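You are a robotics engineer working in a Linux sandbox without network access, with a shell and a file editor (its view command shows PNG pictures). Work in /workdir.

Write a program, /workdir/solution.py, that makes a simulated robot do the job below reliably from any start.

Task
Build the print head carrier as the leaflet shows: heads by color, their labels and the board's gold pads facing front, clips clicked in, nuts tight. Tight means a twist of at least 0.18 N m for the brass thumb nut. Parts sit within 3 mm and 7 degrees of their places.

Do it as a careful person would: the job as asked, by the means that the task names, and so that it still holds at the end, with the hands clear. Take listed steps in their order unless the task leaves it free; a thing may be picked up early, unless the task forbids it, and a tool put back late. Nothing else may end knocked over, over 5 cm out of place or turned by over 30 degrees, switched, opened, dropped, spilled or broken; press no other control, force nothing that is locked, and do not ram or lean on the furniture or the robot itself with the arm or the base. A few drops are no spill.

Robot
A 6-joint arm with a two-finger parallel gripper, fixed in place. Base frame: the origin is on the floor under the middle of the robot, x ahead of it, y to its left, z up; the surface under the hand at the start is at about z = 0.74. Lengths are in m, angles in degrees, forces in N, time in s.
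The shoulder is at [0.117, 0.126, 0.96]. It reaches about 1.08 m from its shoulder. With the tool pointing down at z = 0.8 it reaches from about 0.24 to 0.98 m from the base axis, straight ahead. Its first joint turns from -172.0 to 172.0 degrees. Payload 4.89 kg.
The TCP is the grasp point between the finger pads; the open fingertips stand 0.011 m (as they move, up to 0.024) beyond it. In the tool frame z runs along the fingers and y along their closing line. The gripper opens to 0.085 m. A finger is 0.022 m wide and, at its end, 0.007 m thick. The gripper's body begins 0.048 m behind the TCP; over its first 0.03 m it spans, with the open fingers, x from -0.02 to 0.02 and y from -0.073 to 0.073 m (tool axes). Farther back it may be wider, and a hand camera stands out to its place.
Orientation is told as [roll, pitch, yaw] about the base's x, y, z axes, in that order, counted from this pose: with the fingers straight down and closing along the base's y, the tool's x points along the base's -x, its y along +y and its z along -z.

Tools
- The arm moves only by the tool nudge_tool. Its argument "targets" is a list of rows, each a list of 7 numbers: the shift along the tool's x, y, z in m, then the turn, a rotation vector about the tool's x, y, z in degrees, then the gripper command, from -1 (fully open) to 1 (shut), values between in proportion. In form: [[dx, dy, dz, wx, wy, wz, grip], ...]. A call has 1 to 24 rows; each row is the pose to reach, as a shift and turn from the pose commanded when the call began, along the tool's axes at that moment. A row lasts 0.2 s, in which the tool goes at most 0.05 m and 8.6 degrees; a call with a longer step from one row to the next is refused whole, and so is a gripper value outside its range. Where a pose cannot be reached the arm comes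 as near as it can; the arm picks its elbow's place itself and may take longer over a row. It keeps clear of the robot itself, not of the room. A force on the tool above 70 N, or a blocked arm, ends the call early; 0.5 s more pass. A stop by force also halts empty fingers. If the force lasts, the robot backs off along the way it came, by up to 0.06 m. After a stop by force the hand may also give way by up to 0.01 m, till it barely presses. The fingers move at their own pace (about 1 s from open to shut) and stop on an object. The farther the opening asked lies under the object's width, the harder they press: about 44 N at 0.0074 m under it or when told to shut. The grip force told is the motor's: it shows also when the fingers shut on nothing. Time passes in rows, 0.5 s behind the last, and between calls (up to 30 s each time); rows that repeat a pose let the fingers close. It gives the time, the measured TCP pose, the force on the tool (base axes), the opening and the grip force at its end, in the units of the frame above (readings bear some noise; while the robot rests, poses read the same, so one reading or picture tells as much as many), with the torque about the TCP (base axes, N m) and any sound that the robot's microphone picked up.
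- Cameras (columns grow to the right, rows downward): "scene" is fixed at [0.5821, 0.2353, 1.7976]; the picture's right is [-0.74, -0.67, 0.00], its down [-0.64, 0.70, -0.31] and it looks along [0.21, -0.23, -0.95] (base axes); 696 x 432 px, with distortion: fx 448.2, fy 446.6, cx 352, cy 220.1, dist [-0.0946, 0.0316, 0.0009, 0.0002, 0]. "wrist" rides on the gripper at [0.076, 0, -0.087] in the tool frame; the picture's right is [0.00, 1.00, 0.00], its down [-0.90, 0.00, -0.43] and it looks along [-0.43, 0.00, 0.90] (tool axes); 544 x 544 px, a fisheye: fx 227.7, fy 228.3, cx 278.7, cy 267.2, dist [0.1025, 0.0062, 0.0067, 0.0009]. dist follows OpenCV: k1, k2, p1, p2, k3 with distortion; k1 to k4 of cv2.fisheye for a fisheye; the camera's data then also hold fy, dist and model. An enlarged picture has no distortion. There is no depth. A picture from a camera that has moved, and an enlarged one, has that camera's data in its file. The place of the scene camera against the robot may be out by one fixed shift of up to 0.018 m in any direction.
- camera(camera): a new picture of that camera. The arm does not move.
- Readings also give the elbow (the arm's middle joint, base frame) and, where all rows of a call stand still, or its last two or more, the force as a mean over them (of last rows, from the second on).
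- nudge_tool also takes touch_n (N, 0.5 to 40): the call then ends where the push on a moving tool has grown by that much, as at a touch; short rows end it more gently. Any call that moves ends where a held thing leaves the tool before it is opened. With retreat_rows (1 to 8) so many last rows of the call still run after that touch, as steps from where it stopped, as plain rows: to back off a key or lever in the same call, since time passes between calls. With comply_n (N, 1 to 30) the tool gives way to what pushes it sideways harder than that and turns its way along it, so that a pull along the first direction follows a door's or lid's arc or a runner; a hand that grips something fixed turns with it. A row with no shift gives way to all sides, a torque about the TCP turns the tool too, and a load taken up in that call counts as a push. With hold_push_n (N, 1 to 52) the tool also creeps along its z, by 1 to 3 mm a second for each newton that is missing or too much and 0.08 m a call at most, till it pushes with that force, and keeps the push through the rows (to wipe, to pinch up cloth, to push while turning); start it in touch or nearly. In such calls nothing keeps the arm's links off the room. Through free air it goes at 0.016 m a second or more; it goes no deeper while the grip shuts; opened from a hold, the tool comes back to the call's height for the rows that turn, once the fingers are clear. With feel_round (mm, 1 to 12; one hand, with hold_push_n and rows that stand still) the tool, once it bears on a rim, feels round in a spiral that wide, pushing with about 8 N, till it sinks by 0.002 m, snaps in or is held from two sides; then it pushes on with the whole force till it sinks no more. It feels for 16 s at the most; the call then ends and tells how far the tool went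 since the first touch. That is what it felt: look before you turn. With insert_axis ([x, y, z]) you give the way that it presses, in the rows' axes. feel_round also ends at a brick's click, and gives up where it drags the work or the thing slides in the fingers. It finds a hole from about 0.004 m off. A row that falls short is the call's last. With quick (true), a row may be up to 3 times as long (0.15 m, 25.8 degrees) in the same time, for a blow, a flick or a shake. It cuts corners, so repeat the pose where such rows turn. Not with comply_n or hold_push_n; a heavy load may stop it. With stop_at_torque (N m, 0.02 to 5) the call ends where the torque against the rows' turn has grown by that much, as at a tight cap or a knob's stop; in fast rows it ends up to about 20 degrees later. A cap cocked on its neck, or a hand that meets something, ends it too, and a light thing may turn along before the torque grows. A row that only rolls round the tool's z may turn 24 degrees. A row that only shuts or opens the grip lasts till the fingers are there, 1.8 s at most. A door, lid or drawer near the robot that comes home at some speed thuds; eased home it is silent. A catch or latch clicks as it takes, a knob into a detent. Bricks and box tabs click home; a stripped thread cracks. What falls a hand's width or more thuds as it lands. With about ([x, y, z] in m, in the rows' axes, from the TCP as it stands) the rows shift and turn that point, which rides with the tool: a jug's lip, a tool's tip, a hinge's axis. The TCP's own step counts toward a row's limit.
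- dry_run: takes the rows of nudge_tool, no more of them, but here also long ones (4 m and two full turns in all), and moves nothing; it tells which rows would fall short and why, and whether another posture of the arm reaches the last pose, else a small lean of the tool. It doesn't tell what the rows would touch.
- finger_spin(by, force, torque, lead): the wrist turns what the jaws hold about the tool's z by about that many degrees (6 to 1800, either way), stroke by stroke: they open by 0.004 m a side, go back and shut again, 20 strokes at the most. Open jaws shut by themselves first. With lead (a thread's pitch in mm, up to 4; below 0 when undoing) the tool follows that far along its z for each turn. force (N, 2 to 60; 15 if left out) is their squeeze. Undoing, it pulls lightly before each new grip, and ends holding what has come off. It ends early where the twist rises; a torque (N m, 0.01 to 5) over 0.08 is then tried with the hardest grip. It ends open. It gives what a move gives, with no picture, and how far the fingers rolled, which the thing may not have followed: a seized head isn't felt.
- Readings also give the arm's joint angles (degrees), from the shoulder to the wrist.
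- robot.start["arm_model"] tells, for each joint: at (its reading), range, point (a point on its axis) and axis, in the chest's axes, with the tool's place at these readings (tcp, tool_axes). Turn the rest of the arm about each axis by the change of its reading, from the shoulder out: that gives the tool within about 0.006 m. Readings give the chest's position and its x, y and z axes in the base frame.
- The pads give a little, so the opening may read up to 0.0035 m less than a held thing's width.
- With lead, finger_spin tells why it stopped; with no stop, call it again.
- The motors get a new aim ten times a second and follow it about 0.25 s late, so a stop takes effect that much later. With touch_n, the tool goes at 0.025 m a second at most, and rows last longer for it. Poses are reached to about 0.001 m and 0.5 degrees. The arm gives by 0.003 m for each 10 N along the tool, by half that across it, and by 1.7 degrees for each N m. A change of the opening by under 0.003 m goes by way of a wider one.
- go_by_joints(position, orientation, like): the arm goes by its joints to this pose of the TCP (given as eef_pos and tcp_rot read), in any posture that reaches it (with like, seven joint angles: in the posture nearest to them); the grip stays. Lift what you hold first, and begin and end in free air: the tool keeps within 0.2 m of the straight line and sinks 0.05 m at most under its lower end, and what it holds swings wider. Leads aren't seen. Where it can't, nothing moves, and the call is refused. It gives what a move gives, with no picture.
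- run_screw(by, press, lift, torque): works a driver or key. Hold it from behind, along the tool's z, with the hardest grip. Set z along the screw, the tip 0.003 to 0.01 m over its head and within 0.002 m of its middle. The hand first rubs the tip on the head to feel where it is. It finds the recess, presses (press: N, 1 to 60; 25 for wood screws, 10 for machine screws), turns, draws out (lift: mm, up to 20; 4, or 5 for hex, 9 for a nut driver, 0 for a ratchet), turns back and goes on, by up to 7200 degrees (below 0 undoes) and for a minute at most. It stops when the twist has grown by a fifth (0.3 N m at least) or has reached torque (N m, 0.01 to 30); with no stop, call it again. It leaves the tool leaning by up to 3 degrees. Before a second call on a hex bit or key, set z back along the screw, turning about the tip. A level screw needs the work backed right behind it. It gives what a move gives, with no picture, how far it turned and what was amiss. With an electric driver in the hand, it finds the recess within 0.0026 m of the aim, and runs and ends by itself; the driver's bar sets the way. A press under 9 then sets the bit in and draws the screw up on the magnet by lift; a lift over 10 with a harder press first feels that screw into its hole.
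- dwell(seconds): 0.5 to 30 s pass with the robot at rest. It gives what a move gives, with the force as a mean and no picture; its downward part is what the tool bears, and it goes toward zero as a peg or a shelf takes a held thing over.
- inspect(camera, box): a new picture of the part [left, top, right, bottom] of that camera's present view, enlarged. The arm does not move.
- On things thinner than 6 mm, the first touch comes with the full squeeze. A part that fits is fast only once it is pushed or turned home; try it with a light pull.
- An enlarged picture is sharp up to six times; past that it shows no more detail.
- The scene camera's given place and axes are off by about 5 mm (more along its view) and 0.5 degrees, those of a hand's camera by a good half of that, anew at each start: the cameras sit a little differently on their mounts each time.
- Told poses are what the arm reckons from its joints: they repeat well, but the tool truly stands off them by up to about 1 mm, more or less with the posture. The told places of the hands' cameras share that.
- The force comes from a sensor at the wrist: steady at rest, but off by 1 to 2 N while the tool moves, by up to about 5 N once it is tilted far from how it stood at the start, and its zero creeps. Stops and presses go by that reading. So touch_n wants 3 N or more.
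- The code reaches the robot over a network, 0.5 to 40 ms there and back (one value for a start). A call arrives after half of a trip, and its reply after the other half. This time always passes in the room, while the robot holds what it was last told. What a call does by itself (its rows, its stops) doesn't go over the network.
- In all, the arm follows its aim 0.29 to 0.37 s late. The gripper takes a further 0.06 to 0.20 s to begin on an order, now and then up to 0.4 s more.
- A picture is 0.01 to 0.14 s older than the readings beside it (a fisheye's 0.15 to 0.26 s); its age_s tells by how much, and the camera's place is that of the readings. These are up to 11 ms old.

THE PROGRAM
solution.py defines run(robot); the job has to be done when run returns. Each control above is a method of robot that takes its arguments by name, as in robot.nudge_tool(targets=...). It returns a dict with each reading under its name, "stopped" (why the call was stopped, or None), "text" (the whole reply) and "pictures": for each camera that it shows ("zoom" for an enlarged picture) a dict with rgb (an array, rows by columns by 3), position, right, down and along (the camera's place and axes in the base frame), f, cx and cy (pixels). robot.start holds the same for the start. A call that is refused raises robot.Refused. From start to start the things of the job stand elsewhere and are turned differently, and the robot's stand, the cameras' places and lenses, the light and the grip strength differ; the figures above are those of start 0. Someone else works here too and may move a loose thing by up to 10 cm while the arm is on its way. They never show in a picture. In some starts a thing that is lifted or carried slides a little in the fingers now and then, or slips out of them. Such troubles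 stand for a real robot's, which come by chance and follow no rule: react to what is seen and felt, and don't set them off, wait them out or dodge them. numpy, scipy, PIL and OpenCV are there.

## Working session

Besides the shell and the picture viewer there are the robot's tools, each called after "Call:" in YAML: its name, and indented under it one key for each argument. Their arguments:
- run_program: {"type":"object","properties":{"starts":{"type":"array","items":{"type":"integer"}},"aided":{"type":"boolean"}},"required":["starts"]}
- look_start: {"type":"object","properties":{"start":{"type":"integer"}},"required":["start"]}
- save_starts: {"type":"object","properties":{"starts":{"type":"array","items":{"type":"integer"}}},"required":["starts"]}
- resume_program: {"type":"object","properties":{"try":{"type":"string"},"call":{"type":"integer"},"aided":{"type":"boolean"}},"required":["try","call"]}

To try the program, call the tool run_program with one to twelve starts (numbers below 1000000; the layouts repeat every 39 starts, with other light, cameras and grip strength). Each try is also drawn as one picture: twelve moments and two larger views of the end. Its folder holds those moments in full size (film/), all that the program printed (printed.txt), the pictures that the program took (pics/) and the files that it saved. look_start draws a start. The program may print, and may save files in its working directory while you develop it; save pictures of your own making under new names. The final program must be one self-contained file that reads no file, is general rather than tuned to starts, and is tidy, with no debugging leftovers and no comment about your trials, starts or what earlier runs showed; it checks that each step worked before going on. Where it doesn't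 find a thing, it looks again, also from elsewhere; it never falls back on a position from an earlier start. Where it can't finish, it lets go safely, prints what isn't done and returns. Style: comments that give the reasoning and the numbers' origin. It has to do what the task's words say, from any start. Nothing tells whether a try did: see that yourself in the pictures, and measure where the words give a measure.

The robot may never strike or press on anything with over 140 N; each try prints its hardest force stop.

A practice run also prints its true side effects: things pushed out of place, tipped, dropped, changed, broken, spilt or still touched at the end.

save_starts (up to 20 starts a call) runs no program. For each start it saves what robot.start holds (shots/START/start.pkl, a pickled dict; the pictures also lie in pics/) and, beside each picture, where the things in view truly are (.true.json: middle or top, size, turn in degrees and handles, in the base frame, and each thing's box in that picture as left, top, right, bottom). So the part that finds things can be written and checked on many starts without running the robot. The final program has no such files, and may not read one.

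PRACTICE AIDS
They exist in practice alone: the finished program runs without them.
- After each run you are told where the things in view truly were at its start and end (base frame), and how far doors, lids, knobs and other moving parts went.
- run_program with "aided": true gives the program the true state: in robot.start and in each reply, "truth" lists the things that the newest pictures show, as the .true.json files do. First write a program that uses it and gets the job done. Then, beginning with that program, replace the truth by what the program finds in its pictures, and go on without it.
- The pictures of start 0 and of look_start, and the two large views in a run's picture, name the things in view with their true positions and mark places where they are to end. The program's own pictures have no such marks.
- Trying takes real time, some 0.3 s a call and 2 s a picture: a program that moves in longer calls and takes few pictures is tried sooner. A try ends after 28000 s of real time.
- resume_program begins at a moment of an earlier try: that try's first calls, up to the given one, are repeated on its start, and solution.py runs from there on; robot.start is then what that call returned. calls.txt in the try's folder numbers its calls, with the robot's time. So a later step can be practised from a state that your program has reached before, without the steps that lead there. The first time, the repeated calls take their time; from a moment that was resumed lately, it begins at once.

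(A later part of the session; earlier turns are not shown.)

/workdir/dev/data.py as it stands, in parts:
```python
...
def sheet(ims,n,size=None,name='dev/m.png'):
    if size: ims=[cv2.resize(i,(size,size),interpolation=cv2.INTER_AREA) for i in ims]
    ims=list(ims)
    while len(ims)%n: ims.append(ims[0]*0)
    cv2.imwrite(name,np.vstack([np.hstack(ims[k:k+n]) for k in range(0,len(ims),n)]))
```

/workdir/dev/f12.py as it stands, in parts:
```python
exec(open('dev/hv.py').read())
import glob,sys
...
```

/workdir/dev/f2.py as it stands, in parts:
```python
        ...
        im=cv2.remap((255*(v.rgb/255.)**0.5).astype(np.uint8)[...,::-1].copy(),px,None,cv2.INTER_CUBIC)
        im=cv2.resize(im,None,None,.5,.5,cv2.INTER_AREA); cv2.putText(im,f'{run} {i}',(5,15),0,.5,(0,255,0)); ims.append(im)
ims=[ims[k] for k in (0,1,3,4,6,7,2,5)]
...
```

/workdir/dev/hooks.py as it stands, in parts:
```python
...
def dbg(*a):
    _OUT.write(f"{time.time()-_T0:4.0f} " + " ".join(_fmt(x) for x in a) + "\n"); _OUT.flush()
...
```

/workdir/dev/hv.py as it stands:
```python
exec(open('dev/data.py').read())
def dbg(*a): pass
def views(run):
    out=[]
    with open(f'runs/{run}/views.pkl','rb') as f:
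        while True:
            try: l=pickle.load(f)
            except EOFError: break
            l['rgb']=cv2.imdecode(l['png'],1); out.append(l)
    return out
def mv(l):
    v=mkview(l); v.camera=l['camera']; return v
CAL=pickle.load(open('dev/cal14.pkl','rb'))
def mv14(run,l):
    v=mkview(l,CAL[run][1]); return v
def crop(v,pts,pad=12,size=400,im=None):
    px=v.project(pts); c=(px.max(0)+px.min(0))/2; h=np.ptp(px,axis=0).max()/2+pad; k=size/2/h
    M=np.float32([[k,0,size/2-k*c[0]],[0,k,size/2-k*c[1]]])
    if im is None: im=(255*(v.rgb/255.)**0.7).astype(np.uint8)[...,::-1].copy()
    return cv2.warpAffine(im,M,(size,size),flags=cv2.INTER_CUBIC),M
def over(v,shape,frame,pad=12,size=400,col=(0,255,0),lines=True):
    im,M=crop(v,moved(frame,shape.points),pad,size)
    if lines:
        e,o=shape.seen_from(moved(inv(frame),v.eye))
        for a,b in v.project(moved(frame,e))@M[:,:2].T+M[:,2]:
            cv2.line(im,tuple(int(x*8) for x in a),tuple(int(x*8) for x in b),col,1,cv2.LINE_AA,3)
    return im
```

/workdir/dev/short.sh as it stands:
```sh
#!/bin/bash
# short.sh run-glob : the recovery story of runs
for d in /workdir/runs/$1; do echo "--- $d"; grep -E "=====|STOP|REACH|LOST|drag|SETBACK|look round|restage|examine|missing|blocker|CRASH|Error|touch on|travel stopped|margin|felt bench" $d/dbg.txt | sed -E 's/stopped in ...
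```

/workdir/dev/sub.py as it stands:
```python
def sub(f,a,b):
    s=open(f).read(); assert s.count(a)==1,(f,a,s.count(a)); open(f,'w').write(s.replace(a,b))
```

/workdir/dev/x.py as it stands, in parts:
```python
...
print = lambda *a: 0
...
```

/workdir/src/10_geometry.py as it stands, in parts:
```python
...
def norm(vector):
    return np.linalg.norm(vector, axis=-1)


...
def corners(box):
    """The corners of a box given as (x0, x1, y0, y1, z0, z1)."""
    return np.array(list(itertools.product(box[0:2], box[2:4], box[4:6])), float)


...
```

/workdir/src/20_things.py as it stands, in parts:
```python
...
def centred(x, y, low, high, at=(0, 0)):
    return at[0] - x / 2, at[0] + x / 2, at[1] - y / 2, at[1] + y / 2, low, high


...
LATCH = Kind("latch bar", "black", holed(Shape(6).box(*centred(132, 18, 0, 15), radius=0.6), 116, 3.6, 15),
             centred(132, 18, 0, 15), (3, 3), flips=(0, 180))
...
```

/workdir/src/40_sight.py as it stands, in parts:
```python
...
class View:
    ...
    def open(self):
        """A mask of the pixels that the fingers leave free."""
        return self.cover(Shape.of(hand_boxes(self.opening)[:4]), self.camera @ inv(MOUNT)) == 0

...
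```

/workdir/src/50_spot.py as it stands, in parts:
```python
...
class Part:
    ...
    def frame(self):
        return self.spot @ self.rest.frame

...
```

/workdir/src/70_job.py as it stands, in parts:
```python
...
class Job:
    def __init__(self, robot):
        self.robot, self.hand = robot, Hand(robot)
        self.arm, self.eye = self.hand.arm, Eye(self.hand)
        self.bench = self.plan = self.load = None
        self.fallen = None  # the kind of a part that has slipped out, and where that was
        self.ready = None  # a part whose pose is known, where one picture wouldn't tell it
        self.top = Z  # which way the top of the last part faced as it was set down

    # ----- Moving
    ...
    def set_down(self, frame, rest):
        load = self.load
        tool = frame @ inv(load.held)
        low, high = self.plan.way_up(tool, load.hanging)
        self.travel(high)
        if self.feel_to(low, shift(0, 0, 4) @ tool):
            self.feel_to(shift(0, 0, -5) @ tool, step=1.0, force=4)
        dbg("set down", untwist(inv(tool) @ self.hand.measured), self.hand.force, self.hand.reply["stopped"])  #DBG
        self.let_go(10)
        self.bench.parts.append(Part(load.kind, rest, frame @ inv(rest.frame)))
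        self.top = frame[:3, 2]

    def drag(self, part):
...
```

Call:
run_program:
  starts: [128,159,156,157,158,160,161,162,163,164,165,166]
  aided: true

```text
start 128: the program ran to its end; ended at 647 s after 256 calls; force stops 0; side effects: none; picture: runs/033_start128/film.png
truly, at the start (base frame, m): rod bearing middle [0.618, 0.243, 0.75], turned 17.0 degrees; rod bearing middle [0.802, 0.26, 0.75], turned -172.0 degrees; oil felt middle [0.629, 0.496, 0.75], turned 71.0 degrees; bearing cover middle [0.575, 0.161, 0.749], turned 170.0 degrees; contact board middle [0.714, 0.354, 0.769], turned -70.0 degrees; brass thumb nut middle [0.596, 0.364, 0.748], turned -103.0 degrees; brass thumb nut middle [0.81, 0.327, 0.748], turned 65.0 degrees; encoder fork middle [0.646, -0.233, 0.753], turned 44.0 degrees; line sensor middle [0.867, -0.234, 0.754], turned 164.0 degrees; cable clamp middle [0.829, -0.218, 0.752], turned 10.0 degrees; belt anchor middle [0.966, -0.139, 0.751], turned 136.0 degrees; black print head middle [0.625, 0.066, 0.772], turned -91.0 degrees; cyan print head middle [0.655, -0.079, 0.772], turned 51.0 degrees; magenta print head middle [0.786, -0.071, 0.772], turned 62.0 degrees; yellow print head middle [0.744, -0.126, 0.772], turned -69.0 degrees; latch bar middle [0.86, -0.38, 0.747], turned -49.0 degrees
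truly, at the end (base frame, m): rod bearing middle [0.618, 0.243, 0.75], turned 17.0 degrees; rod bearing middle [0.802, 0.26, 0.75], turned -172.0 degrees; oil felt middle [0.629, 0.496, 0.75], turned 71.0 degrees; bearing cover middle [0.784, 0.115, 0.793], turned -90.0 degrees; contact board middle [0.714, 0.354, 0.769], turned -70.0 degrees; brass thumb nut middle [0.596, 0.364, 0.748], turned -103.0 degrees; brass thumb nut middle [0.81, 0.327, 0.748], turned 65.0 degrees; encoder fork middle [0.751, 0.201, 0.778], turned -90.0 degrees; line sensor middle [0.707, 0.201, 0.778], turned 180.0 degrees; cable clamp middle [0.745, 0.029, 0.776], turned 90.0 degrees; belt anchor middle [0.966, -0.139, 0.751], turned 136.0 degrees; black print head middle [0.625, 0.066, 0.772], turned -91.0 degrees; cyan print head middle [0.655, -0.079, 0.772], turned 51.0 degrees; magenta print head middle [0.786, -0.071, 0.772], turned 62.0 degrees; yellow print head middle [0.744, -0.127, 0.772], turned -70.0 degrees; latch bar middle [0.86, -0.38, 0.747], turned -49.0 degrees

start 159: the program ran to its end; ended at 1776 s after 394 calls; force stops 0; side effects: none; picture: runs/033_start159/film.png
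truly, at the start (base frame, m): rod bearing middle [0.839, 0.35, 0.75], turned -31.0 degrees; rod bearing middle [0.919, 0.428, 0.75], turned -66.0 degrees; oil felt middle [0.702, 0.088, 0.75], turned -159.0 degrees; bearing cover middle [0.642, 0.231, 0.749], turned -93.0 degrees; contact board middle [0.839, 0.229, 0.769], turned -91.0 degrees; brass thumb nut middle [0.698, 0.365, 0.748], turned -88.0 degrees; brass thumb nut middle [0.773, 0.247, 0.748], turned 150.0 degrees; encoder fork middle [0.751, 0.163, 0.753], turned -121.0 degrees; line sensor middle [0.733, -0.128, 0.754], turned 156.0 degrees; cable clamp middle [0.808, -0.385, 0.752], turned 99.0 degrees; belt anchor middle [0.894, -0.266, 0.751], turned -160.0 degrees; black print head middle [0.644, -0.06, 0.772], turned -108.0 degrees; cyan print head middle [0.678, -0.117, 0.772], turned -80.0 degrees; magenta print head middle [0.74, -0.185, 0.772], turned -99.0 degrees; yellow print head middle [0.711, -0.286, 0.772], turned -82.0 degrees; latch bar middle [0.953, -0.016, 0.747], turned 105.0 degrees
truly, at the end (base frame, m): rod bearing middle [0.839, 0.35, 0.75], turned -31.0 degrees; rod bearing middle [0.919, 0.428, 0.75], turned -66.0 degrees; oil felt middle [0.702, 0.088, 0.75], turned -159.0 degrees; bearing cover middle [0.834, 0.014, 0.793], turned 90.0 degrees; contact board middle [0.839, 0.229, 0.769], turned -91.0 degrees; brass thumb nut middle [0.8, 0.078, 0.778], turned -12.0 degrees; brass thumb nut middle [0.833, 0.069, 0.798], turned -79.0 degrees; encoder fork middle [0.751, 0.163, 0.753], turned -121.0 degrees; line sensor middle [0.733, -0.128, 0.754], turned 156.0 degrees; cable clamp middle [0.808, -0.385, 0.752], turned 99.0 degrees; belt anchor middle [0.894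, -0.266, 0.751], turned -160.0 degrees; black print head middle [0.644, -0.06, 0.772], turned -108.0 degrees; cyan print head middle [0.678, -0.117, 0.772], turned -80.0 degrees; magenta print head middle [0.74, -0.185, 0.772], turned -99.0 degrees; yellow print head middle [0.711, -0.286, 0.772], turned -82.0 degrees; latch bar middle [0.953, -0.016, 0.747], turned 105.0 degrees

start 156: the program ran to its end; ended at 1171 s after 400 calls; force stops 0; side effects: none; picture: runs/033_start156/film.png
truly, at the start (base frame, m): rod bearing middle [0.614, 0.067, 0.75], turned 133.0 degrees; rod bearing middle [0.722, -0.026, 0.75], turned -28.0 degrees; oil felt middle [0.852, 0.18, 0.75], turned 103.0 degrees; bearing cover middle [0.907, 0.35, 0.749], turned 169.0 degrees; contact board middle [0.929, 0.22, 0.769], turned -107.0 degrees; brass thumb nut middle [0.739, 0.305, 0.748], turned -83.0 degrees; brass thumb nut middle [0.766, 0.203, 0.748], turned -76.0 degrees; encoder fork middle [1.027, -0.016, 0.753], turned 119.0 degrees; line sensor middle [0.969, -0.096, 0.754], turned -160.0 degrees; cable clamp middle [0.626, -0.335, 0.752], turned -62.0 degrees; belt anchor middle [0.849, -0.241, 0.751], turned 118.0 degrees; black print head middle [0.667, -0.139, 0.772], turned -155.0 degrees; cyan print head middle [0.858, -0.29, 0.772], turned -91.0 degrees; magenta print head middle [0.682, -0.303, 0.772], turned -90.0 degrees; yellow print head middle [0.892, -0.398, 0.772], turned -126.0 degrees; latch bar middle [0.976, -0.196, 0.747], turned -141.0 degrees
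truly, at the end (base frame, m): bearing cover middle [0.884, -0.036, 0.793], turned -90.0 degrees; contact board middle [0.852, -0.035, 0.787], turned -90.0 degrees; brass thumb nut middle [0.883, -0.089, 0.798], turned 26.0 degrees; brass thumb nut middle [0.883, 0.019, 0.798], turned -166.0 degrees; encoder fork middle [0.851, 0.051, 0.778], turned -90.0 degrees; line sensor middle [0.807, 0.051, 0.778], turned 90.0 degrees; cable clamp middle [0.845, -0.121, 0.776], turned 90.0 degrees; belt anchor middle [0.923, -0.035, 0.775], turned -90.0 degrees; black print head middle [0.825, 0.001, 0.796], turned -90.0 degrees; cyan print head middle [0.825, -0.023, 0.796], turned -90.0 degrees; magenta print head middle [0.825, -0.047, 0.796], turned -90.0 degrees; yellow print head middle [0.825, -0.071, 0.796], turned -90.0 degrees; latch bar middle [0.825, -0.035, 0.836], turned -90.0 degrees

start 157: the program ran to its end; ended at 1242 s after 459 calls; force stops 0; side effects: none; picture: runs/033_start157/film.png
truly, at the start (base frame, m): rod bearing middle [0.661, 0.113, 0.75], turned -130.0 degrees; rod bearing middle [0.617, 0.119, 0.75], turned -171.0 degrees; oil felt middle [0.782, 0.528, 0.75], turned -118.0 degrees; bearing cover middle [0.635, 0.314, 0.749], turned -161.0 degrees; contact board middle [0.833, 0.337, 0.769], turned -66.0 degrees; brass thumb nut middle [0.732, 0.408, 0.748], turned -81.0 degrees; brass thumb nut middle [0.891, 0.512, 0.748], turned -118.0 degrees; encoder fork middle [0.968, -0.228, 0.753], turned -107.0 degrees; line sensor middle [0.703, 0.09, 0.754], turned 135.0 degrees; cable clamp middle [0.57, 0.103, 0.752], turned -173.0 degrees; belt anchor middle [0.716, -0.302, 0.751], turned 60.0 degrees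; black print head middle [0.849, -0.107, 0.772], turned -66.0 degrees; cyan print head middle [0.701, -0.076, 0.772], turned 99.0 degrees; magenta print head middle [0.799, -0.167, 0.772], turned -132.0 degrees; yellow print head middle [0.676, -0.192, 0.772], turned -131.0 degrees; latch bar middle [0.882, -0.049, 0.747], turned -174.0 degrees
truly, at the end (base frame, m): rod bearing middle [0.833, 0.143, 0.774], turned -90.0 degrees; rod bearing middle [0.833, 0.086, 0.774], turned 90.0 degrees; oil felt middle [0.833, 0.115, 0.774], turned 90.0 degrees; bearing cover middle [0.834, 0.114, 0.793], turned 90.0 degrees; contact board middle [0.801, 0.115, 0.787], turned -90.0 degrees; brass thumb nut middle [0.833, 0.169, 0.798], turned 163.0 degrees; brass thumb nut middle [0.833, 0.061, 0.798], turned 66.0 degrees; encoder fork middle [0.801, 0.201, 0.778], turned 90.0 degrees; line sensor middle [0.757, 0.201, 0.778], turned 90.0 degrees; cable clamp middle [0.795, 0.029, 0.776], turned 90.0 degrees; belt anchor middle [0.873, 0.115, 0.775], turned -90.0 degrees; black print head middle [0.775, 0.151, 0.796], turned -90.0 degrees; cyan print head middle [0.775, 0.127, 0.796], turned -90.0 degrees; magenta print head middle [0.775, 0.103, 0.796], turned -90.0 degrees; yellow print head middle [0.775, 0.079, 0.796], turned -90.0 degrees; latch bar middle [0.775, 0.115, 0.836], turned 90.0 degrees

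start 158: the program ran to its end; ended at 1365 s after 475 calls; force stops 0; side effects: none; picture: runs/033_start158/film.png
truly, at the start (base frame, m): rod bearing middle [0.959, -0.084, 0.75], turned -17.0 degrees; rod bearing middle [0.97, 0.304, 0.75], turned 44.0 degrees; oil felt middle [0.936, 0.367, 0.75], turned -120.0 degrees; bearing cover middle [0.589, 0.345, 0.749], turned 113.0 degrees; contact board middle [0.853, 0.283, 0.769], turned -90.0 degrees; brass thumb nut middle [0.85, 0.401, 0.748], turned -53.0 degrees; brass thumb nut middle [0.788, 0.433, 0.748], turned -74.0 degrees; encoder fork middle [0.677, -0.076, 0.753], turned -139.0 degrees; line sensor middle [0.75, -0.367, 0.754], turned 105.0 degrees; cable clamp middle [0.916, -0.076, 0.752], turned 118.0 degrees; belt anchor middle [0.607, -0.164, 0.751], turned 140.0 degrees; black print head middle [0.738, -0.103, 0.772], turned -80.0 degrees; cyan print head middle [0.769, -0.197, 0.772], turned -68.0 degrees; magenta print head middle [0.849, -0.129, 0.772], turned 96.0 degrees; yellow print head middle [0.749, -0.259, 0.772], turned -88.0 degrees; latch bar middle [0.634, 0.124, 0.747], turned -152.0 degrees
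truly, at the end (base frame, m): rod bearing middle [0.833, 0.093, 0.774], turned -90.0 degrees; rod bearing middle [0.833, 0.037, 0.774], turned -91.0 degrees; oil felt middle [0.833, 0.065, 0.774], turned -90.0 degrees; bearing cover middle [0.834, 0.064, 0.793], turned -90.0 degrees; contact board middle [0.802, 0.064, 0.787], turned -90.0 degrees; brass thumb nut middle [0.833, 0.011, 0.798], turned -72.0 degrees; brass thumb nut middle [0.833, 0.119, 0.798], turned 62.0 degrees; encoder fork middle [0.801, 0.151, 0.778], turned 90.0 degrees; line sensor middle [0.757, 0.151, 0.778], turned 90.0 degrees; cable clamp middle [0.795, -0.021, 0.776], turned -90.0 degrees; belt anchor middle [0.873, 0.065, 0.775], turned -89.0 degrees; black print head middle [0.775, 0.101, 0.796], turned -90.0 degrees; cyan print head middle [0.775, 0.077, 0.796], turned -90.0 degrees; magenta print head middle [0.775, 0.053, 0.796], turned -90.0 degrees; yellow print head middle [0.775, 0.029, 0.796], turned -90.0 degrees; latch bar middle [0.775, 0.065, 0.836], turned 90.0 degrees

start 160: the program ran to its end; ended at 1132 s after 396 calls; force stops 0; side effects: none; picture: runs/033_start160/film.png
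truly, at the start (base frame, m): rod bearing middle [0.625, 0.493, 0.75], turned 110.0 degrees; rod bearing middle [0.741, 0.302, 0.75], turned 127.0 degrees; oil felt middle [0.8, 0.332, 0.75], turned 13.0 degrees; bearing cover middle [0.613, 0.237, 0.749], turned 73.0 degrees; contact board middle [0.909, 0.304, 0.769], turned -75.0 degrees; brass thumb nut middle [0.842, 0.346, 0.748], turned -76.0 degrees; brass thumb nut middle [0.756, 0.486, 0.748], turned -115.0 degrees; encoder fork middle [0.577, 0.079, 0.753], turned -71.0 degrees; line sensor middle [0.813, -0.044, 0.754], turned -15.0 degrees; cable clamp middle [0.699, -0.335, 0.752], turned -93.0 degrees; belt anchor middle [0.952, -0.068, 0.751], turned 134.0 degrees; black print head middle [0.64, 0.036, 0.772], turned -110.0 degrees; cyan print head middle [0.832, -0.099, 0.772], turned -69.0 degrees; magenta print head middle [0.661, -0.166, 0.772], turned -84.0 degrees; yellow print head middle [0.818, -0.23, 0.772], turned 61.0 degrees; latch bar middle [1.023, -0.238, 0.747], turned -162.0 degrees
truly, at the end (base frame, m): bearing cover middle [0.833, 0.116, 0.793], turned -90.0 degrees; contact board middle [0.802, 0.114, 0.787], turned -90.0 degrees; brass thumb nut middle [0.833, 0.061, 0.798], turned 171.0 degrees; brass thumb nut middle [0.833, 0.169, 0.798], turned 140.0 degrees; encoder fork middle [0.801, 0.201, 0.778], turned -90.0 degrees; line sensor middle [0.757, 0.201, 0.778], turned 0.0 degrees; cable clamp middle [0.795, 0.029, 0.776], turned 90.0 degrees; belt anchor middle [0.873, 0.115, 0.775], turned -90.0 degrees; black print head middle [0.775, 0.151, 0.796], turned -90.0 degrees; cyan print head middle [0.775, 0.127, 0.796], turned -90.0 degrees; magenta print head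 middle [0.775, 0.103, 0.796], turned -90.0 degrees; yellow print head middle [0.775, 0.079, 0.796], turned -90.0 degrees; latch bar middle [0.775, 0.115, 0.836], turned -90.0 degrees

start 161: the program ran to its end; ended at 1238 s after 431 calls; force stops 0; side effects: none; picture: runs/033_start161/film.png
truly, at the start (base frame, m): rod bearing middle [0.552, 0.303, 0.75], turned 7.0 degrees; rod bearing middle [0.469, 0.181, 0.75], turned 2.0 degrees; oil felt middle [0.476, 0.073, 0.75], turned 114.0 degrees; bearing cover middle [0.537, -0.027, 0.749], turned -94.0 degrees; contact board middle [0.821, 0.288, 0.769], turned -54.0 degrees; brass thumb nut middle [0.564, 0.401, 0.748], turned 20.0 degrees; brass thumb nut middle [0.793, 0.407, 0.748], turned -12.0 degrees; encoder fork middle [0.845, -0.103, 0.753], turned -154.0 degrees; line sensor middle [0.745, 0.175, 0.754], turned -47.0 degrees; cable clamp middle [0.784, -0.147, 0.752], turned -160.0 degrees; belt anchor middle [0.818, -0.368, 0.751], turned 14.0 degrees; black print head middle [0.671, -0.155, 0.772], turned -87.0 degrees; cyan print head middle [0.636, -0.205, 0.772], turned -49.0 degrees; magenta print head middle [0.517, -0.213, 0.772], turned -80.0 degrees; yellow print head middle [0.661, -0.279, 0.772], turned -100.0 degrees; latch bar middle [0.593, -0.372, 0.747], turned -130.0 degrees
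truly, at the end (base frame, m): bearing cover middle [0.734, 0.014, 0.793], turned 90.0 degrees; contact board middle [0.702, 0.015, 0.787], turned -90.0 degrees; brass thumb nut middle [0.733, 0.069, 0.798], turned 100.0 degrees; brass thumb nut middle [0.733, -0.039, 0.798], turned 86.0 degrees; encoder fork middle [0.701, 0.101, 0.778], turned -90.0 degrees; line sensor middle [0.657, 0.101, 0.778], turned -180.0 degrees; cable clamp middle [0.695, -0.071, 0.776], turned 90.0 degrees; belt anchor middle [0.773, 0.015, 0.775], turned -90.0 degrees; black print head middle [0.675, 0.051, 0.796], turned -90.0 degrees; cyan print head middle [0.675, 0.027, 0.796], turned -90.0 degrees; magenta print head middle [0.675, 0.003, 0.796], turned -90.0 degrees; yellow print head middle [0.675, -0.021, 0.796], turned -90.0 degrees; latch bar middle [0.675, 0.015, 0.836], turned 90.0 degrees

start 162: the program ran to its end; ended at 1210 s after 410 calls; force stops 0; side effects: none; picture: runs/033_start162/film.png
truly, at the start (base frame, m): rod bearing middle [0.759, -0.077, 0.75], turned -151.0 degrees; rod bearing middle [0.911, 0.415, 0.75], turned -4.0 degrees; oil felt middle [0.579, 0.144, 0.75], turned -8.0 degrees; bearing cover middle [0.749, 0.29, 0.749], turned 98.0 degrees; contact board middle [0.905, 0.287, 0.769], turned -84.0 degrees; brass thumb nut middle [0.667, 0.432, 0.748], turned -104.0 degrees; brass thumb nut middle [0.754, 0.423, 0.748], turned -60.0 degrees; encoder fork middle [0.935, -0.298, 0.753], turned -150.0 degrees; line sensor middle [0.718, -0.286, 0.754], turned 143.0 degrees; cable clamp middle [0.539, 0.064, 0.752], turned -150.0 degrees; belt anchor middle [0.509, -0.11, 0.751], turned -160.0 degrees; black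 print head middle [0.775, -0.152, 0.772], turned -92.0 degrees; cyan print head middle [0.679, -0.157, 0.772], turned -85.0 degrees; magenta print head middle [0.792, -0.232, 0.772], turned -74.0 degrees; yellow print head middle [0.694, -0.219, 0.772], turned 156.0 degrees; latch bar middle [0.712, -0.37, 0.747], turned -51.0 degrees
truly, at the end (base frame, m): rod bearing middle [0.783, 0.092, 0.774], turned 90.0 degrees; rod bearing middle [0.783, 0.036, 0.774], turned -90.0 degrees; oil felt middle [0.783, 0.065, 0.774], turned -91.0 degrees; bearing cover middle [0.784, 0.064, 0.793], turned -90.0 degrees; contact board middle [0.752, 0.064, 0.787], turned -90.0 degrees; brass thumb nut middle [0.783, 0.119, 0.798], turned 100.0 degrees; brass thumb nut middle [0.783, 0.011, 0.798], turned -72.0 degrees; encoder fork middle [0.751, 0.151, 0.778], turned 90.0 degrees; line sensor middle [0.707, 0.151, 0.778], turned 89.0 degrees; cable clamp middle [0.745, -0.021, 0.776], turned 90.0 degrees; belt anchor middle [0.823, 0.065, 0.775], turned 90.0 degrees; black print head middle [0.725, 0.101, 0.796], turned -90.0 degrees; cyan print head middle [0.725, 0.077, 0.796], turned -90.0 degrees; magenta print head middle [0.725, 0.053, 0.796], turned -90.0 degrees; yellow print head middle [0.725, 0.029, 0.796], turned -90.0 degrees; latch bar middle [0.725, 0.065, 0.836], turned 90.0 degrees

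start 163: the program ran to its end; ended at 1874 s after 684 calls; force stops 0; side effects: none; picture: runs/033_start163/film.png
truly, at the start (base frame, m): rod bearing middle [0.726, 0.364, 0.75], turned -157.0 degrees; rod bearing middle [0.829, 0.11, 0.75], turned -39.0 degrees; oil felt middle [0.585, 0.252, 0.75], turned -139.0 degrees; bearing cover middle [0.681, 0.421, 0.749], turned -1.0 degrees; contact board middle [0.821, 0.408, 0.769], turned -111.0 degrees; brass thumb nut middle [0.739, 0.509, 0.748], turned -101.0 degrees; brass thumb nut middle [0.559, 0.487, 0.748], turned 87.0 degrees; encoder fork middle [0.858, 0.181, 0.753], turned 45.0 degrees; line sensor middle [0.494, -0.18, 0.754], turned 151.0 degrees; cable clamp middle [0.884, -0.109, 0.752], turned 129.0 degrees; belt anchor middle [0.718, 0.012, 0.751], turned -77.0 degrees; black print head middle [0.608, -0.008, 0.772], turned -135.0 degrees; cyan print head middle [0.532, -0.009, 0.772], turned -57.0 degrees; magenta print head middle [0.58, -0.129, 0.772], turned -79.0 degrees; yellow print head middle [0.743, -0.163, 0.772], turned 60.0 degrees; latch bar middle [0.722, -0.054, 0.747], turned -22.0 degrees
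truly, at the end (base frame, m): rod bearing middle [0.733, 0.137, 0.774], turned -90.0 degrees; oil felt middle [0.733, 0.165, 0.774], turned -90.0 degrees; bearing cover middle [0.734, 0.164, 0.793], turned 90.0 degrees; contact board middle [0.702, 0.165, 0.787], turned -90.0 degrees; brass thumb nut middle [0.733, 0.111, 0.798], turned -104.0 degrees; brass thumb nut middle [0.733, 0.219, 0.798], turned -40.0 degrees; encoder fork middle [0.701, 0.251, 0.778], turned 90.0 degrees; line sensor middle [0.657, 0.251, 0.778], turned 180.0 degrees; cable clamp middle [0.695, 0.079, 0.776], turned -90.0 degrees; belt anchor middle [0.773, 0.165, 0.775], turned -90.0 degrees; black print head middle [0.675, 0.201, 0.796], turned -90.0 degrees; cyan print head middle [0.675, 0.177, 0.796], turned -90.0 degrees; magenta print head middle [0.675, 0.153, 0.796], turned -90.0 degrees; yellow print head middle [0.675, 0.129, 0.796], turned -90.0 degrees; latch bar middle [0.675, 0.165, 0.836], turned -90.0 degrees

start 164: the program ran to its end; ended at 1144 s after 408 calls; force stops 0; side effects: none; picture: runs/033_start164/film.png
truly, at the start (base frame, m): rod bearing middle [0.682, 0.354, 0.75], turned 178.0 degrees; rod bearing middle [0.86, 0.447, 0.75], turned 149.0 degrees; oil felt middle [0.678, 0.173, 0.75], turned 130.0 degrees; bearing cover middle [0.852, 0.33, 0.749], turned -167.0 degrees; contact board middle [0.955, 0.425, 0.769], turned -72.0 degrees; brass thumb nut middle [0.813, 0.564, 0.748], turned 64.0 degrees; brass thumb nut middle [0.788, 0.405, 0.748], turned -102.0 degrees; encoder fork middle [0.607, 0.127, 0.753], turned 95.0 degrees; line sensor middle [0.801, -0.224, 0.754], turned 176.0 degrees; cable clamp middle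 [0.862, -0.083, 0.752], turned 177.0 degrees; belt anchor middle [0.973, 0.074, 0.751], turned 124.0 degrees; black print head middle [0.737, -0.005, 0.772], turned -80.0 degrees; cyan print head middle [0.808, -0.078, 0.772], turned -88.0 degrees; magenta print head middle [0.792, -0.138, 0.772], turned -127.0 degrees; yellow print head middle [0.728, -0.136, 0.772], turned -127.0 degrees; latch bar middle [0.63, -0.016, 0.747], turned -28.0 degrees
truly, at the end (base frame, m): rod bearing middle [0.833, 0.193, 0.774], turned -90.0 degrees; rod bearing middle [0.833, 0.137, 0.774], turned 90.0 degrees; oil felt middle [0.833, 0.165, 0.774], turned 90.0 degrees; bearing cover middle [0.834, 0.164, 0.793], turned -90.0 degrees; contact board middle [0.802, 0.165, 0.787], turned -90.0 degrees; brass thumb nut middle [0.833, 0.111, 0.798], turned -45.0 degrees; brass thumb nut middle [0.833, 0.219, 0.798], turned -43.0 degrees; encoder fork middle [0.801, 0.251, 0.778], turned 90.0 degrees; line sensor middle [0.757, 0.251, 0.778], turned 180.0 degrees; cable clamp middle [0.795, 0.079, 0.776], turned 90.0 degrees; belt anchor middle [0.873, 0.165, 0.775], turned 89.0 degrees; black print head middle [0.775, 0.201, 0.796], turned -90.0 degrees; cyan print head middle [0.775, 0.177, 0.796], turned -90.0 degrees; magenta print head middle [0.775, 0.153, 0.796], turned -90.0 degrees; yellow print head middle [0.775, 0.129, 0.796], turned -90.0 degrees; latch bar middle [0.775, 0.165, 0.836], turned -90.0 degrees

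start 165: the program ran to its end; ended at 1212 s after 434 calls; force stops 0; side effects: none; picture: runs/033_start165/film.png
truly, at the start (base frame, m): rod bearing middle [0.986, 0.323, 0.75], turned -170.0 degrees; rod bearing middle [0.967, 0.158, 0.75], turned -111.0 degrees; oil felt middle [1.031, 0.414, 0.75], turned 108.0 degrees; bearing cover middle [0.609, 0.176, 0.749], turned 169.0 degrees; contact board middle [0.839, 0.344, 0.769], turned -64.0 degrees; brass thumb nut middle [0.656, 0.38, 0.748], turned -81.0 degrees; brass thumb nut middle [0.774, 0.456, 0.748], turned -83.0 degrees; encoder fork middle [0.849, 0.244, 0.753], turned -156.0 degrees; line sensor middle [0.743, 0.073, 0.754], turned 156.0 degrees; cable clamp middle [0.958, -0.218, 0.752], turned -21.0 degrees; belt anchor middle [0.979, 0.043, 0.751], turned -137.0 degrees; black print head middle [0.798, -0.079, 0.772], turned 25.0 degrees; cyan print head middle [0.908, -0.12, 0.772], turned -98.0 degrees; magenta print head middle [0.766, -0.208, 0.772], turned -106.0 degrees; yellow print head middle [0.822, -0.295, 0.772], turned -104.0 degrees; latch bar middle [0.609, -0.046, 0.747], turned 139.0 degrees
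truly, at the end (base frame, m): rod bearing middle [0.883, 0.037, 0.774], turned 90.0 degrees; rod bearing middle [0.883, 0.093, 0.774], turned -90.0 degrees; oil felt middle [0.883, 0.065, 0.774], turned -90.0 degrees; bearing cover middle [0.884, 0.064, 0.793], turned -90.0 degrees; contact board middle [0.852, 0.065, 0.787], turned -90.0 degrees; brass thumb nut middle [0.883, 0.119, 0.798], turned 143.0 degrees; brass thumb nut middle [0.883, 0.011, 0.798], turned 174.0 degrees; encoder fork middle [0.851, 0.151, 0.778], turned -90.0 degrees; line sensor middle [0.807, 0.151, 0.778], turned 90.0 degrees; cable clamp middle [0.845, -0.021, 0.776], turned 90.0 degrees; belt anchor middle [0.923, 0.065, 0.775], turned -91.0 degrees; black print head middle [0.825, 0.101, 0.796], turned -90.0 degrees; cyan print head middle [0.825, 0.077, 0.796], turned -90.0 degrees; magenta print head middle [0.825, 0.053, 0.796], turned -90.0 degrees; yellow print head middle [0.825, 0.029, 0.796], turned -90.0 degrees; latch bar middle [0.825, 0.065, 0.836], turned -90.0 degrees

start 166: the program ran to its end; ended at 1207 s after 414 calls; force stops 0; side effects: none; picture: runs/033_start166/film.png
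truly, at the start (base frame, m): rod bearing middle [0.604, 0.304, 0.75], turned 70.0 degrees; rod bearing middle [0.618, 0.087, 0.75], turned -84.0 degrees; oil felt middle [0.678, 0.375, 0.75], turned -18.0 degrees; bearing cover middle [0.784, 0.536, 0.749], turned 177.0 degrees; contact board middle [0.848, 0.306, 0.769], turned -117.0 degrees; brass thumb nut middle [0.647, 0.439, 0.748], turned -119.0 degrees; brass thumb nut middle [0.845, 0.484, 0.748], turned -42.0 degrees; encoder fork middle [0.788, -0.046, 0.753], turned -25.0 degrees; line sensor middle [0.737, -0.043, 0.754], turned 16.0 degrees; cable clamp middle [0.719, -0.246, 0.752], turned 106.0 degrees; belt anchor middle [0.773, -0.15, 0.751], turned -104.0 degrees; black print head middle [0.66, 0.023, 0.772], turned -121.0 degrees; cyan print head middle [0.833, -0.135, 0.772], turned 90.0 degrees; magenta print head middle [0.725, -0.101, 0.772], turned -135.0 degrees; yellow print head middle [0.626, -0.251, 0.772], turned -71.0 degrees; latch bar middle [0.868, -0.371, 0.747], turned 56.0 degrees
truly, at the end (base frame, m): rod bearing middle [0.833, 0.143, 0.774], turned 90.0 degrees; rod bearing middle [0.833, 0.087, 0.774], turned 90.0 degrees; oil felt middle [0.833, 0.115, 0.774], turned 90.0 degrees; bearing cover middle [0.834, 0.114, 0.793], turned -90.0 degrees; contact board middle [0.801, 0.114, 0.787], turned -90.0 degrees; brass thumb nut middle [0.833, 0.169, 0.798], turned 91.0 degrees; brass thumb nut middle [0.833, 0.061, 0.798], turned 65.0 degrees; encoder fork middle [0.801, 0.201, 0.778], turned 90.0 degrees; line sensor middle [0.757, 0.201, 0.778], turned -180.0 degrees; cable clamp middle [0.795, 0.029, 0.776], turned 90.0 degrees; belt anchor middle [0.873, 0.115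, 0.775], turned -90.0 degrees; black print head middle [0.775, 0.151, 0.796], turned -90.0 degrees; cyan print head middle [0.775, 0.127, 0.796], turned -90.0 degrees; magenta print head middle [0.775, 0.103, 0.796], turned -90.0 degrees; yellow print head middle [0.775, 0.079, 0.796], turned -90.0 degrees; latch bar middle [0.775, 0.115, 0.836], turned -90.0 degrees
```

```bash
cd /workdir && dev/short.sh '033_start163' 70; dev/short.sh '033_start159' 60
```

```text
--- /workdir/runs/033_start163
 248 ===== rod bearing 140.80
 253 examine rod bearing [[0.76 0 [ -0.98 1.34 0. -178.1 0. ]]]
 278 travel stopped 
 279 LOST rod bearing [732.58 137.94 893.25] 
 280 SETBACK the rod bearing slipped out of the fingers
 335 look round rod bearing 0.85 True 1 0.76 [-0.3 0.29 -0.12 -1.49 49. ]
 337 restage 4.17 34.00 [528.86 155.07 749. ] 1 1 [-0.65 -0.02 -0.76]
 371 examine rod bearing [[0.66 1 [-0.67 0.03 0. 83.25 90. ]]]
 371 restage 14.26 34.00 [528.88 145.07 740. ] 1 0 [ 0.71 0. -0.71]
 406 examine rod bearing [[0.88 0 [ -0.48 0.78 0. 179.68 0. ]]]
 433 LOST rod bearing [732.56 138.97 819.76] 
 435 SETBACK the rod bearing slipped out of the fingers
 480 look round rod bearing 0.65 True 1 0.76 [-0.15 0.81 0.1 -4.69 46. ]
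 497 drag [ 0. 45. 0.] [-0.28 0.15 0.17] [-0.3 0. 1.3]
 501 dragged [-0.38 44.85 -2.53] [-0.5 -0.7 0.1]
 503 SETBACK no way was found to take the rod bearing
 558 look round rod bearing 0.84 True 2 0.77 [-0.54 0.12 -1.08 -0.62 41. ]
 564 restage 22.00 27.00 [528.88 145.07 760. ] 2 2 [-0.28 -0.14 -0.95]
 605 examine rod bearing [[0.93 0 [ 0.25 -0.12 0. -179.54 0. ]]]
1615 ===== latch bar 1406.60
1619 examine latch bar [[0.94 0 [ -0.79 0.67 0.5 -179.8 0. ]]]
1621 restage 9.63 32.00 [696.63 -99.76 806. ] 2 1 [-0.57 -0. -0.82]
1656 restage 11.22 32.00 [704.13 -99.75 740. ] 1 0 [ 0.71 0. -0.71]
1693 examine latch bar [[0.84 0 [ 0.09 0.52 0.5 0.26 180. ]]]
1754 SETBACK the latch bar didn't click in
1758 examine latch bar [[0.98 0 [-216.09 14.72 -101.5 -0.39 180. ]]]
1761 restage 9.63 32.00 [458.83 187.49 806. ] 2 1 [ 0.57 0. -0.82]
1780 travel stopped 
1781 LOST latch bar [459.7 258.18 931.32] thud
1783 SETBACK the latch bar slipped out of the fingers
1789 examine latch bar [[0.97 0 [ -0.02 -0.28 0.5 179.81 180. ]]]
1792 restage 9.63 32.00 [458.76 257.49 806. ] 2 1 [ 0.57 0. -0.82]
1813 travel stopped 
1814 LOST latch bar [463.7 320.78 930.81] thud
1816 SETBACK the latch bar slipped out of the fingers
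1842 look round latch bar 0.96 False 1 1.00 [ 0.04 0.68 -0.62 179.85 90. ]
1848 examine latch bar [[0.84 1 [-0.58 0.58 0. -0.12 90. ]]]
1848 restage 4.55 29.00 [498.84 285.03 746.14] 1 1 [ 0. -0. -1.]
1882 examine latch bar [[0.97 0 [ -0.43 0.43 0.5 -0.15 180. ]]]
1943 SETBACK the latch bar didn't click in
1946 examine latch bar [[0.98 0 [ -0.02 -0.04 0.5 -179.87 180. ]]]
1949 restage 9.63 32.00 [458.83 187.49 806. ] 2 1 [ 0.57 0. -0.82]
1989 restage 11.22 32.00 [458.84 179.99 740. ] 1 0 [ 0.71 0. -0.71]
2025 examine latch bar [[0.94 0 [ -0.22 0.31 0.5 180. 0. ]]]
2061  pic 141 done
--- /workdir/runs/033_start159
 202 ===== brass thumb nut 108.20
 207 examine brass thumb nut [[0.92 0 [-0.23 0.7 0. 92.16 0. ]]]
 234 LOST brass thumb nut [825.34 52.33 887.94] 
 236 SETBACK the brass thumb nut slipped out of the fingers
 298 look round brass thumb nut 0.71 True 1 0.83 [ 0.58 -0.62 0.2 157.62 60. ]
 324 drag [-31.82 31.82 0. ] [ 0.39 -0.31 -0.31] [-1.9 -0.2 -0.3]
 328 dragged [-31.51 31.29 -2.81] [-2.1 0.2 -0.9]
 330 SETBACK no way was found to take the brass thumb nut
 389 look round brass thumb nut 0.75 False 0 1.00 [ -0.09 -0.56 -0.49 150.16 0. ]
 402 examine brass thumb nut [[0.85 0 [ 0.11 -0.43 0. -118.54 0. ]]]
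 611 margin 0.00 the twist at the wrist rose to the torque asked for
 615 ===== brass thumb nut 483.80
 703 survey missing [brass thumb nut brass thumb nut]
 844 look round brass thumb nut 0.76 True 1 0.78 [ 0.16 -0.14 0.74 155.16 52. ]
 870 drag [-31.82 31.82 0. ] [ 0.79 0.58 -1.43] [-2. -0.1 0.3]
 874 dragged [-31.91 31.98 -3.33] [-2.6 -0.9 -0.6]
 876 SETBACK no way was found to take the brass thumb nut
 962 look round brass thumb nut 0.83 True 1 0.71 [ 1.85 2.78 4.31 -17.74 48. ]
 982 drag [-11.65 43.47 0. ] [ 0.37 -0.31 1.76] [-0.5 -1.3 0.6]
 986 dragged [-11.33 43.29 -1.14] [-0.7 -1.2 -1. ]
 988 SETBACK no way was found to take the brass thumb nut
1059 look round brass thumb nut 0.77 True 1 0.72 [ 1.92 3.97 4.25 -10.43 46. ]
1081 drag [-11.65 43.47 0. ] [ 0.7 -0.21 1.61] [-0.8 -0.6 1.1]
1085 dragged [-11.7 43.29 -0.79] [-0.9 -0.9 -1.1]
1087 SETBACK no way was found to take the brass thumb nut
1157 look round brass thumb nut 0.82 True 1 0.71 [ 1.42 3.97 4.15 -13.64 46. ]
1178 drag [-11.65 43.47 0. ] [-0.76 -0.19 -0.42] [-2.4 -0.6 1.1]
1182 dragged [-11.96 43.21 -3.22] [-1.3 -1.5 -1. ]
1184 SETBACK no way was found to take the brass thumb nut
1239 look round brass thumb nut 0.79 True 2 0.72 [ 1.01 3.91 4.15 22.36 45. ]
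1266 drag [-31.82 31.82 0. ] [ 0.65 0.36 -3.13] [-2.1 -0.4 0.5]
1270 dragged [-30.95 32.56 -5.83] [-1.6 -1.4 0. ]
1273 SETBACK no way was found to take the brass thumb nut
1340 look round brass thumb nut 0.81 True 2 0.72 [ 0.33 3.89 4.13 12.33 44. ]
1365 drag [-31.82 31.82 0. ] [-0.37 0.98 -2.31] [-1.7 0.9 -0.5]
1369 dragged [-31.57 31.78 -4.91] [-1.5 -0.8 -1. ]
1371 SETBACK no way was found to take the brass thumb nut
1443 look round brass thumb nut 0.84 True 0 0.74 [ 0.17 -0.74 -0.29 83.11 44. ]
1471 drag [-31.82 31.82 0. ] [-0.05 0.95 -2.43] [-2.1 1.2 -1.2]
1475 dragged [-32.25 32.35 -4.03] [-2.2 0.3 -1. ]
1477 SETBACK no way was found to take the brass thumb nut
1545 look round brass thumb nut 0.85 True 0 0.77 [ 0.63 -0.71 -0.63 14.13 41. ]
1571 drag [-31.82 31.82 0. ] [ 0.19 0.61 -1. ] [-2. 2. -0.3]
1575 dragged [-31.71 31.91 -3. ] [-1.7 0.4 -0.5]
1577 SETBACK no way was found to take the brass thumb nut
1639 look round brass thumb nut 0.89 True 0 0.77 [ 0.49 -0.62 -0.44 151.6 40. ]
1670 drag [-31.82 31.82 0. ] [ 0.43 0.42 -1.19] [-2. 2.1 -1.2]
1676 dragged [-32.07 32.12 -3.29] [-1.9 0.8 -1.1]
1678 SETBACK no way was found to take the brass thumb nut
1759 look round brass thumb nut 0.81 True 2 0.78 [ 0.41 2.89 3.97 -128.15 40. ]
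1788 drag [-31.82 31.82 0. ] [ 0.17 0.67 -5.35] [-1.1 0.7 0.5]
1792 dragged [-31.33 32.47 -8.05] [-1.6 -0.5 -0.6]
1795 SETBACK no way was found to take the brass thumb nut
1860 look round brass thumb nut 0.74 True 2 0.78 [ 0.3 3.19 3.9 -81.32 40. ]
1884 drag [-31.82 31.82 0. ] [ 0.08 0.36 -4.28] [-1.2 0.6 0. ]
1888 dragged [-31.32 32.16 -7.28] [-1.7 -0.6 -0.4]
1890 SETBACK no way was found to take the brass thumb nut
1952 look round brass thumb nut 0.76 True 2 0.78 [ 0.47 2.84 3.59 -69.15 40. ]
1976 drag [-31.82 31.82 0. ] [ 0.22 0.51 -3.57] [-1.8 0.4 -0.5]
1981 dragged [-30.78 31.91 -6.27] [-1.4 -0.4 -0.4]
2341 SETBACK no way was found to take the brass thumb nut
```

```bash
cd /workdir && for s in 156 157 158 160 161 162 163 164 165 166; do echo -n "$s: "; grep -c SETBACK runs/033_start$s/dbg.txt | tr '\n' ' '; grep -h "SETBACK" runs/033_start$s/dbg.txt | sed -E 's/^ *[0-9]+ SETBACK //' | tr '\n' ';'; tail -n1 runs/033_start$s/dbg.txt | cut -c1-6; done; python3 - <<'E'
import glob,re
for d in sorted(glob.glob('/workdir/runs/033*')):
    t=open(d+'/dbg.txt').read().split('=====')[1:]
    print(d[-11:],[ (s.split('\n')[0].split()[-2][:5], s.count(' down ')-s.count('set down')) for s in t if s.count(' down ')-s.count('set down')>1])
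E
```

```text
156: 0 1326  
157: 2 the bearing cover slipped out of the fingers;the yellow print head slipped out of the fingers;1420  
158: 2 the fingers missed the rod bearing;the encoder fork slipped out of the fingers;1607  
160: 0 1345  
161: 2 the brass thumb nut slipped out of the fingers;the encoder fork slipped out of the fingers;1433  
162: 0 1358  
163: 7 the rod bearing slipped out of the fingers;the rod bearing slipped out of the fingers;no way was found to take the rod bearing;the latch bar didn't click in;the latch bar slipped out of the fingers;the latch bar slipped out of the fingers;the latch bar didn't click in;2061  
164: 0 1292  
165: 2 the brass thumb nut slipped out of the fingers;the latch bar slipped out of the fingers;1393  
166: 0 1395  
33_start128 []
33_start156 []
33_start157 [('board', 2)]
33_start158 [('beari', 2), ('board', 2)]
33_start159 []
33_start160 []
33_start161 []
33_start162 []
33_start163 [('bar', 3)]
33_start164 []
33_start165 []
33_start166 []
```

```bash
cd /workdir && python3 - <<'E'
exec(open('dev/sub.py').read())
sub('src/70_job.py','''        self.top = Z  # which way the top of the last part faced as it was set down
''','''        self.top = Z  # which way the latch bar's top faces, as far as is known
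''')
sub('src/70_job.py','''        self.top = frame[:3, 2]
''','''        if load.kind is LATCH:
            self.top = frame[:3, 2]
''')
E
for s in 157 158 161 163 165; do echo "-- $s $(grep -m1 ' carrier ' runs/033_start$s/dbg.txt)"; grep -B3 LOST runs/033_start$s/dbg.txt | grep -vE "^--|pic|bias" | cut -c1-90; done
cat > dev/f10.py <<'E'
exec(open('dev/hv.py').read())
ims=[]
for run,idx in (('033_start159',None),('033_start163',None)):
    L=views(run); R=[i for i,l in enumerate(L) if l['tag']=='round']; print(R)
    for i in (R[:2]+R[20:22]+R[-4:] if run[-1]=='9' else R[:2]+R[4:6]):
        l=L[i]; v=mv(l); t=[t for t in l['truth'] if t['name']==l['kind']]
        c=min((1000*np.array(x['centre']) for x in t),key=lambda c:norm(c[:2]-l['at'][:2])) if t else l['at']
        im,_=crop(v,c+corners(centred(70,70,0,0)),0,380); cv2.putText(im,f"{run} {i}",(5,20),0,0.6,(0,0,255),2); ims.append(im)
sheet(ims,4)
E
python3 dev/f10.py
```

```text
-- 157   28 carrier [808.33 113.78] -90.07
 292 in hand A [-0.42 -0.09 0.26 -0.06 -0.12 0.14] 1.00
 296 STOP 103 stopped in row 6: the held thing left the tool; the commanded pose is now th
 298 LOST bearing cover [633.34 313.12 890.04] 
1305 in hand A [ 0.05 -0.06 -0.05 -0.18 -0.02 -0.07] 1.00
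1312 travel stopped stopped in row 13: the held thing left the tool; the commanded pose is
1313 LOST yellow print head [658.17 22.69 927.55] snapthud
-- 158   30 carrier [808.2 65.36] -89.99
1002 in hand A [-0.73 -0.15 0.12 0. -0.02 0.02] 1.00
1017 in hand B [-0.01 0.01 0.08 -0.02 0.03 0.04] 1.00
1021 LOST encoder fork [798.52 150.65 893.24] snap
-- 161   33 carrier [709.42 15.12] -90.06
 358 in hand B [-0.31 -0.09 -0.2 0.03 -0.01 -0. ] 0.82
 360 travel stopped stopped in row 9: the held thing left the tool; the commanded pose is 
 361 LOST brass thumb nut [661.07 51.28 888.74] thud
1036 in hand A [-0.59 0.08 0.18 -0.07 -0.11 0.04] 1.00
1044 travel stopped stopped in row 21: the held thing left the tool; the commanded pose is
1045 LOST encoder fork [731.99 164.54 893.82] snapthud
-- 163   33 carrier [708.85 165.25] -89.94
 275 in hand B [-0.14 0. 0.04 -0.01 -0.03 0.02] 1.00
 278 travel stopped stopped in row 9: the held thing left the tool; the commanded pose is 
 279 LOST rod bearing [732.58 137.94 893.25] 
 420 in hand A [0.2 0.02 0.03 0. 0.02 0. ] 1.00
 426 in hand B [-0.01 0.01 0.1 -0.01 -0.03 0.01] 1.00
 433 LOST rod bearing [732.56 138.97 819.76] 
1774 in hand A [-0.37 -0.02 -0.1 0. 0.03 -0.15] 1.00
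1780 travel stopped stopped in row 8: the held thing left the tool; the commanded pose is 
1781 LOST latch bar [459.7 258.18 931.32] thud
1803 in hand A [-0.19 -0.12 0.08 0. -0.05 -0.13] 0.97
1813 travel stopped stopped in row 3: the held thing left the tool; the commanded pose is 
1814 LOST latch bar [463.7 320.78 930.81] thud
-- 165   30 carrier [859.77 64.54] -90.10
 615 in hand A [ 0.68 0.29 0.07 0.02 0.04 -0. ] 0.98
 628 STOP 171 stopped in row 11: the held thing left the tool; the commanded pose is now t
 628 travel stopped stopped in row 11: the held thing left the tool; the commanded pose is
 629 LOST brass thumb nut [728.25 -58.58 889.43] thud
1338 gripped 18.00 18.00 35.00 [ 0.47 0.13 -0.48 -0. -0.1 -0.03] [-0.6 0. 1. ]
1340 in hand A [-0.29 0.17 0.02 0.02 0.28 -0.04] 1.00
1342 LOST latch bar [609.84 -46.29 783.13] snap
[22, 23, 24, 25, 26, 27, 28, 29, 44, 45, 46, 47, 48, 49, 50, 51, 52, 53, 54, 55, 56, 57, 58, 59, 60, 61, 62, 63, 64, 65, 66, 67, 68, 69, 70, 71, 72, 73, 74, 75, 76, 77, 78, 79, 80, 81, 82, 83, 84, 85, 86, 87, 88, 89, 90, 91, 92, 93, 94, 95, 96, 97, 98, 99, 100, 101, 102, 103]
[28, 29, 30, 31, 37, 38, 39, 40, 41, 42, 43, 44, 121, 124, 125, 126, 127]
```

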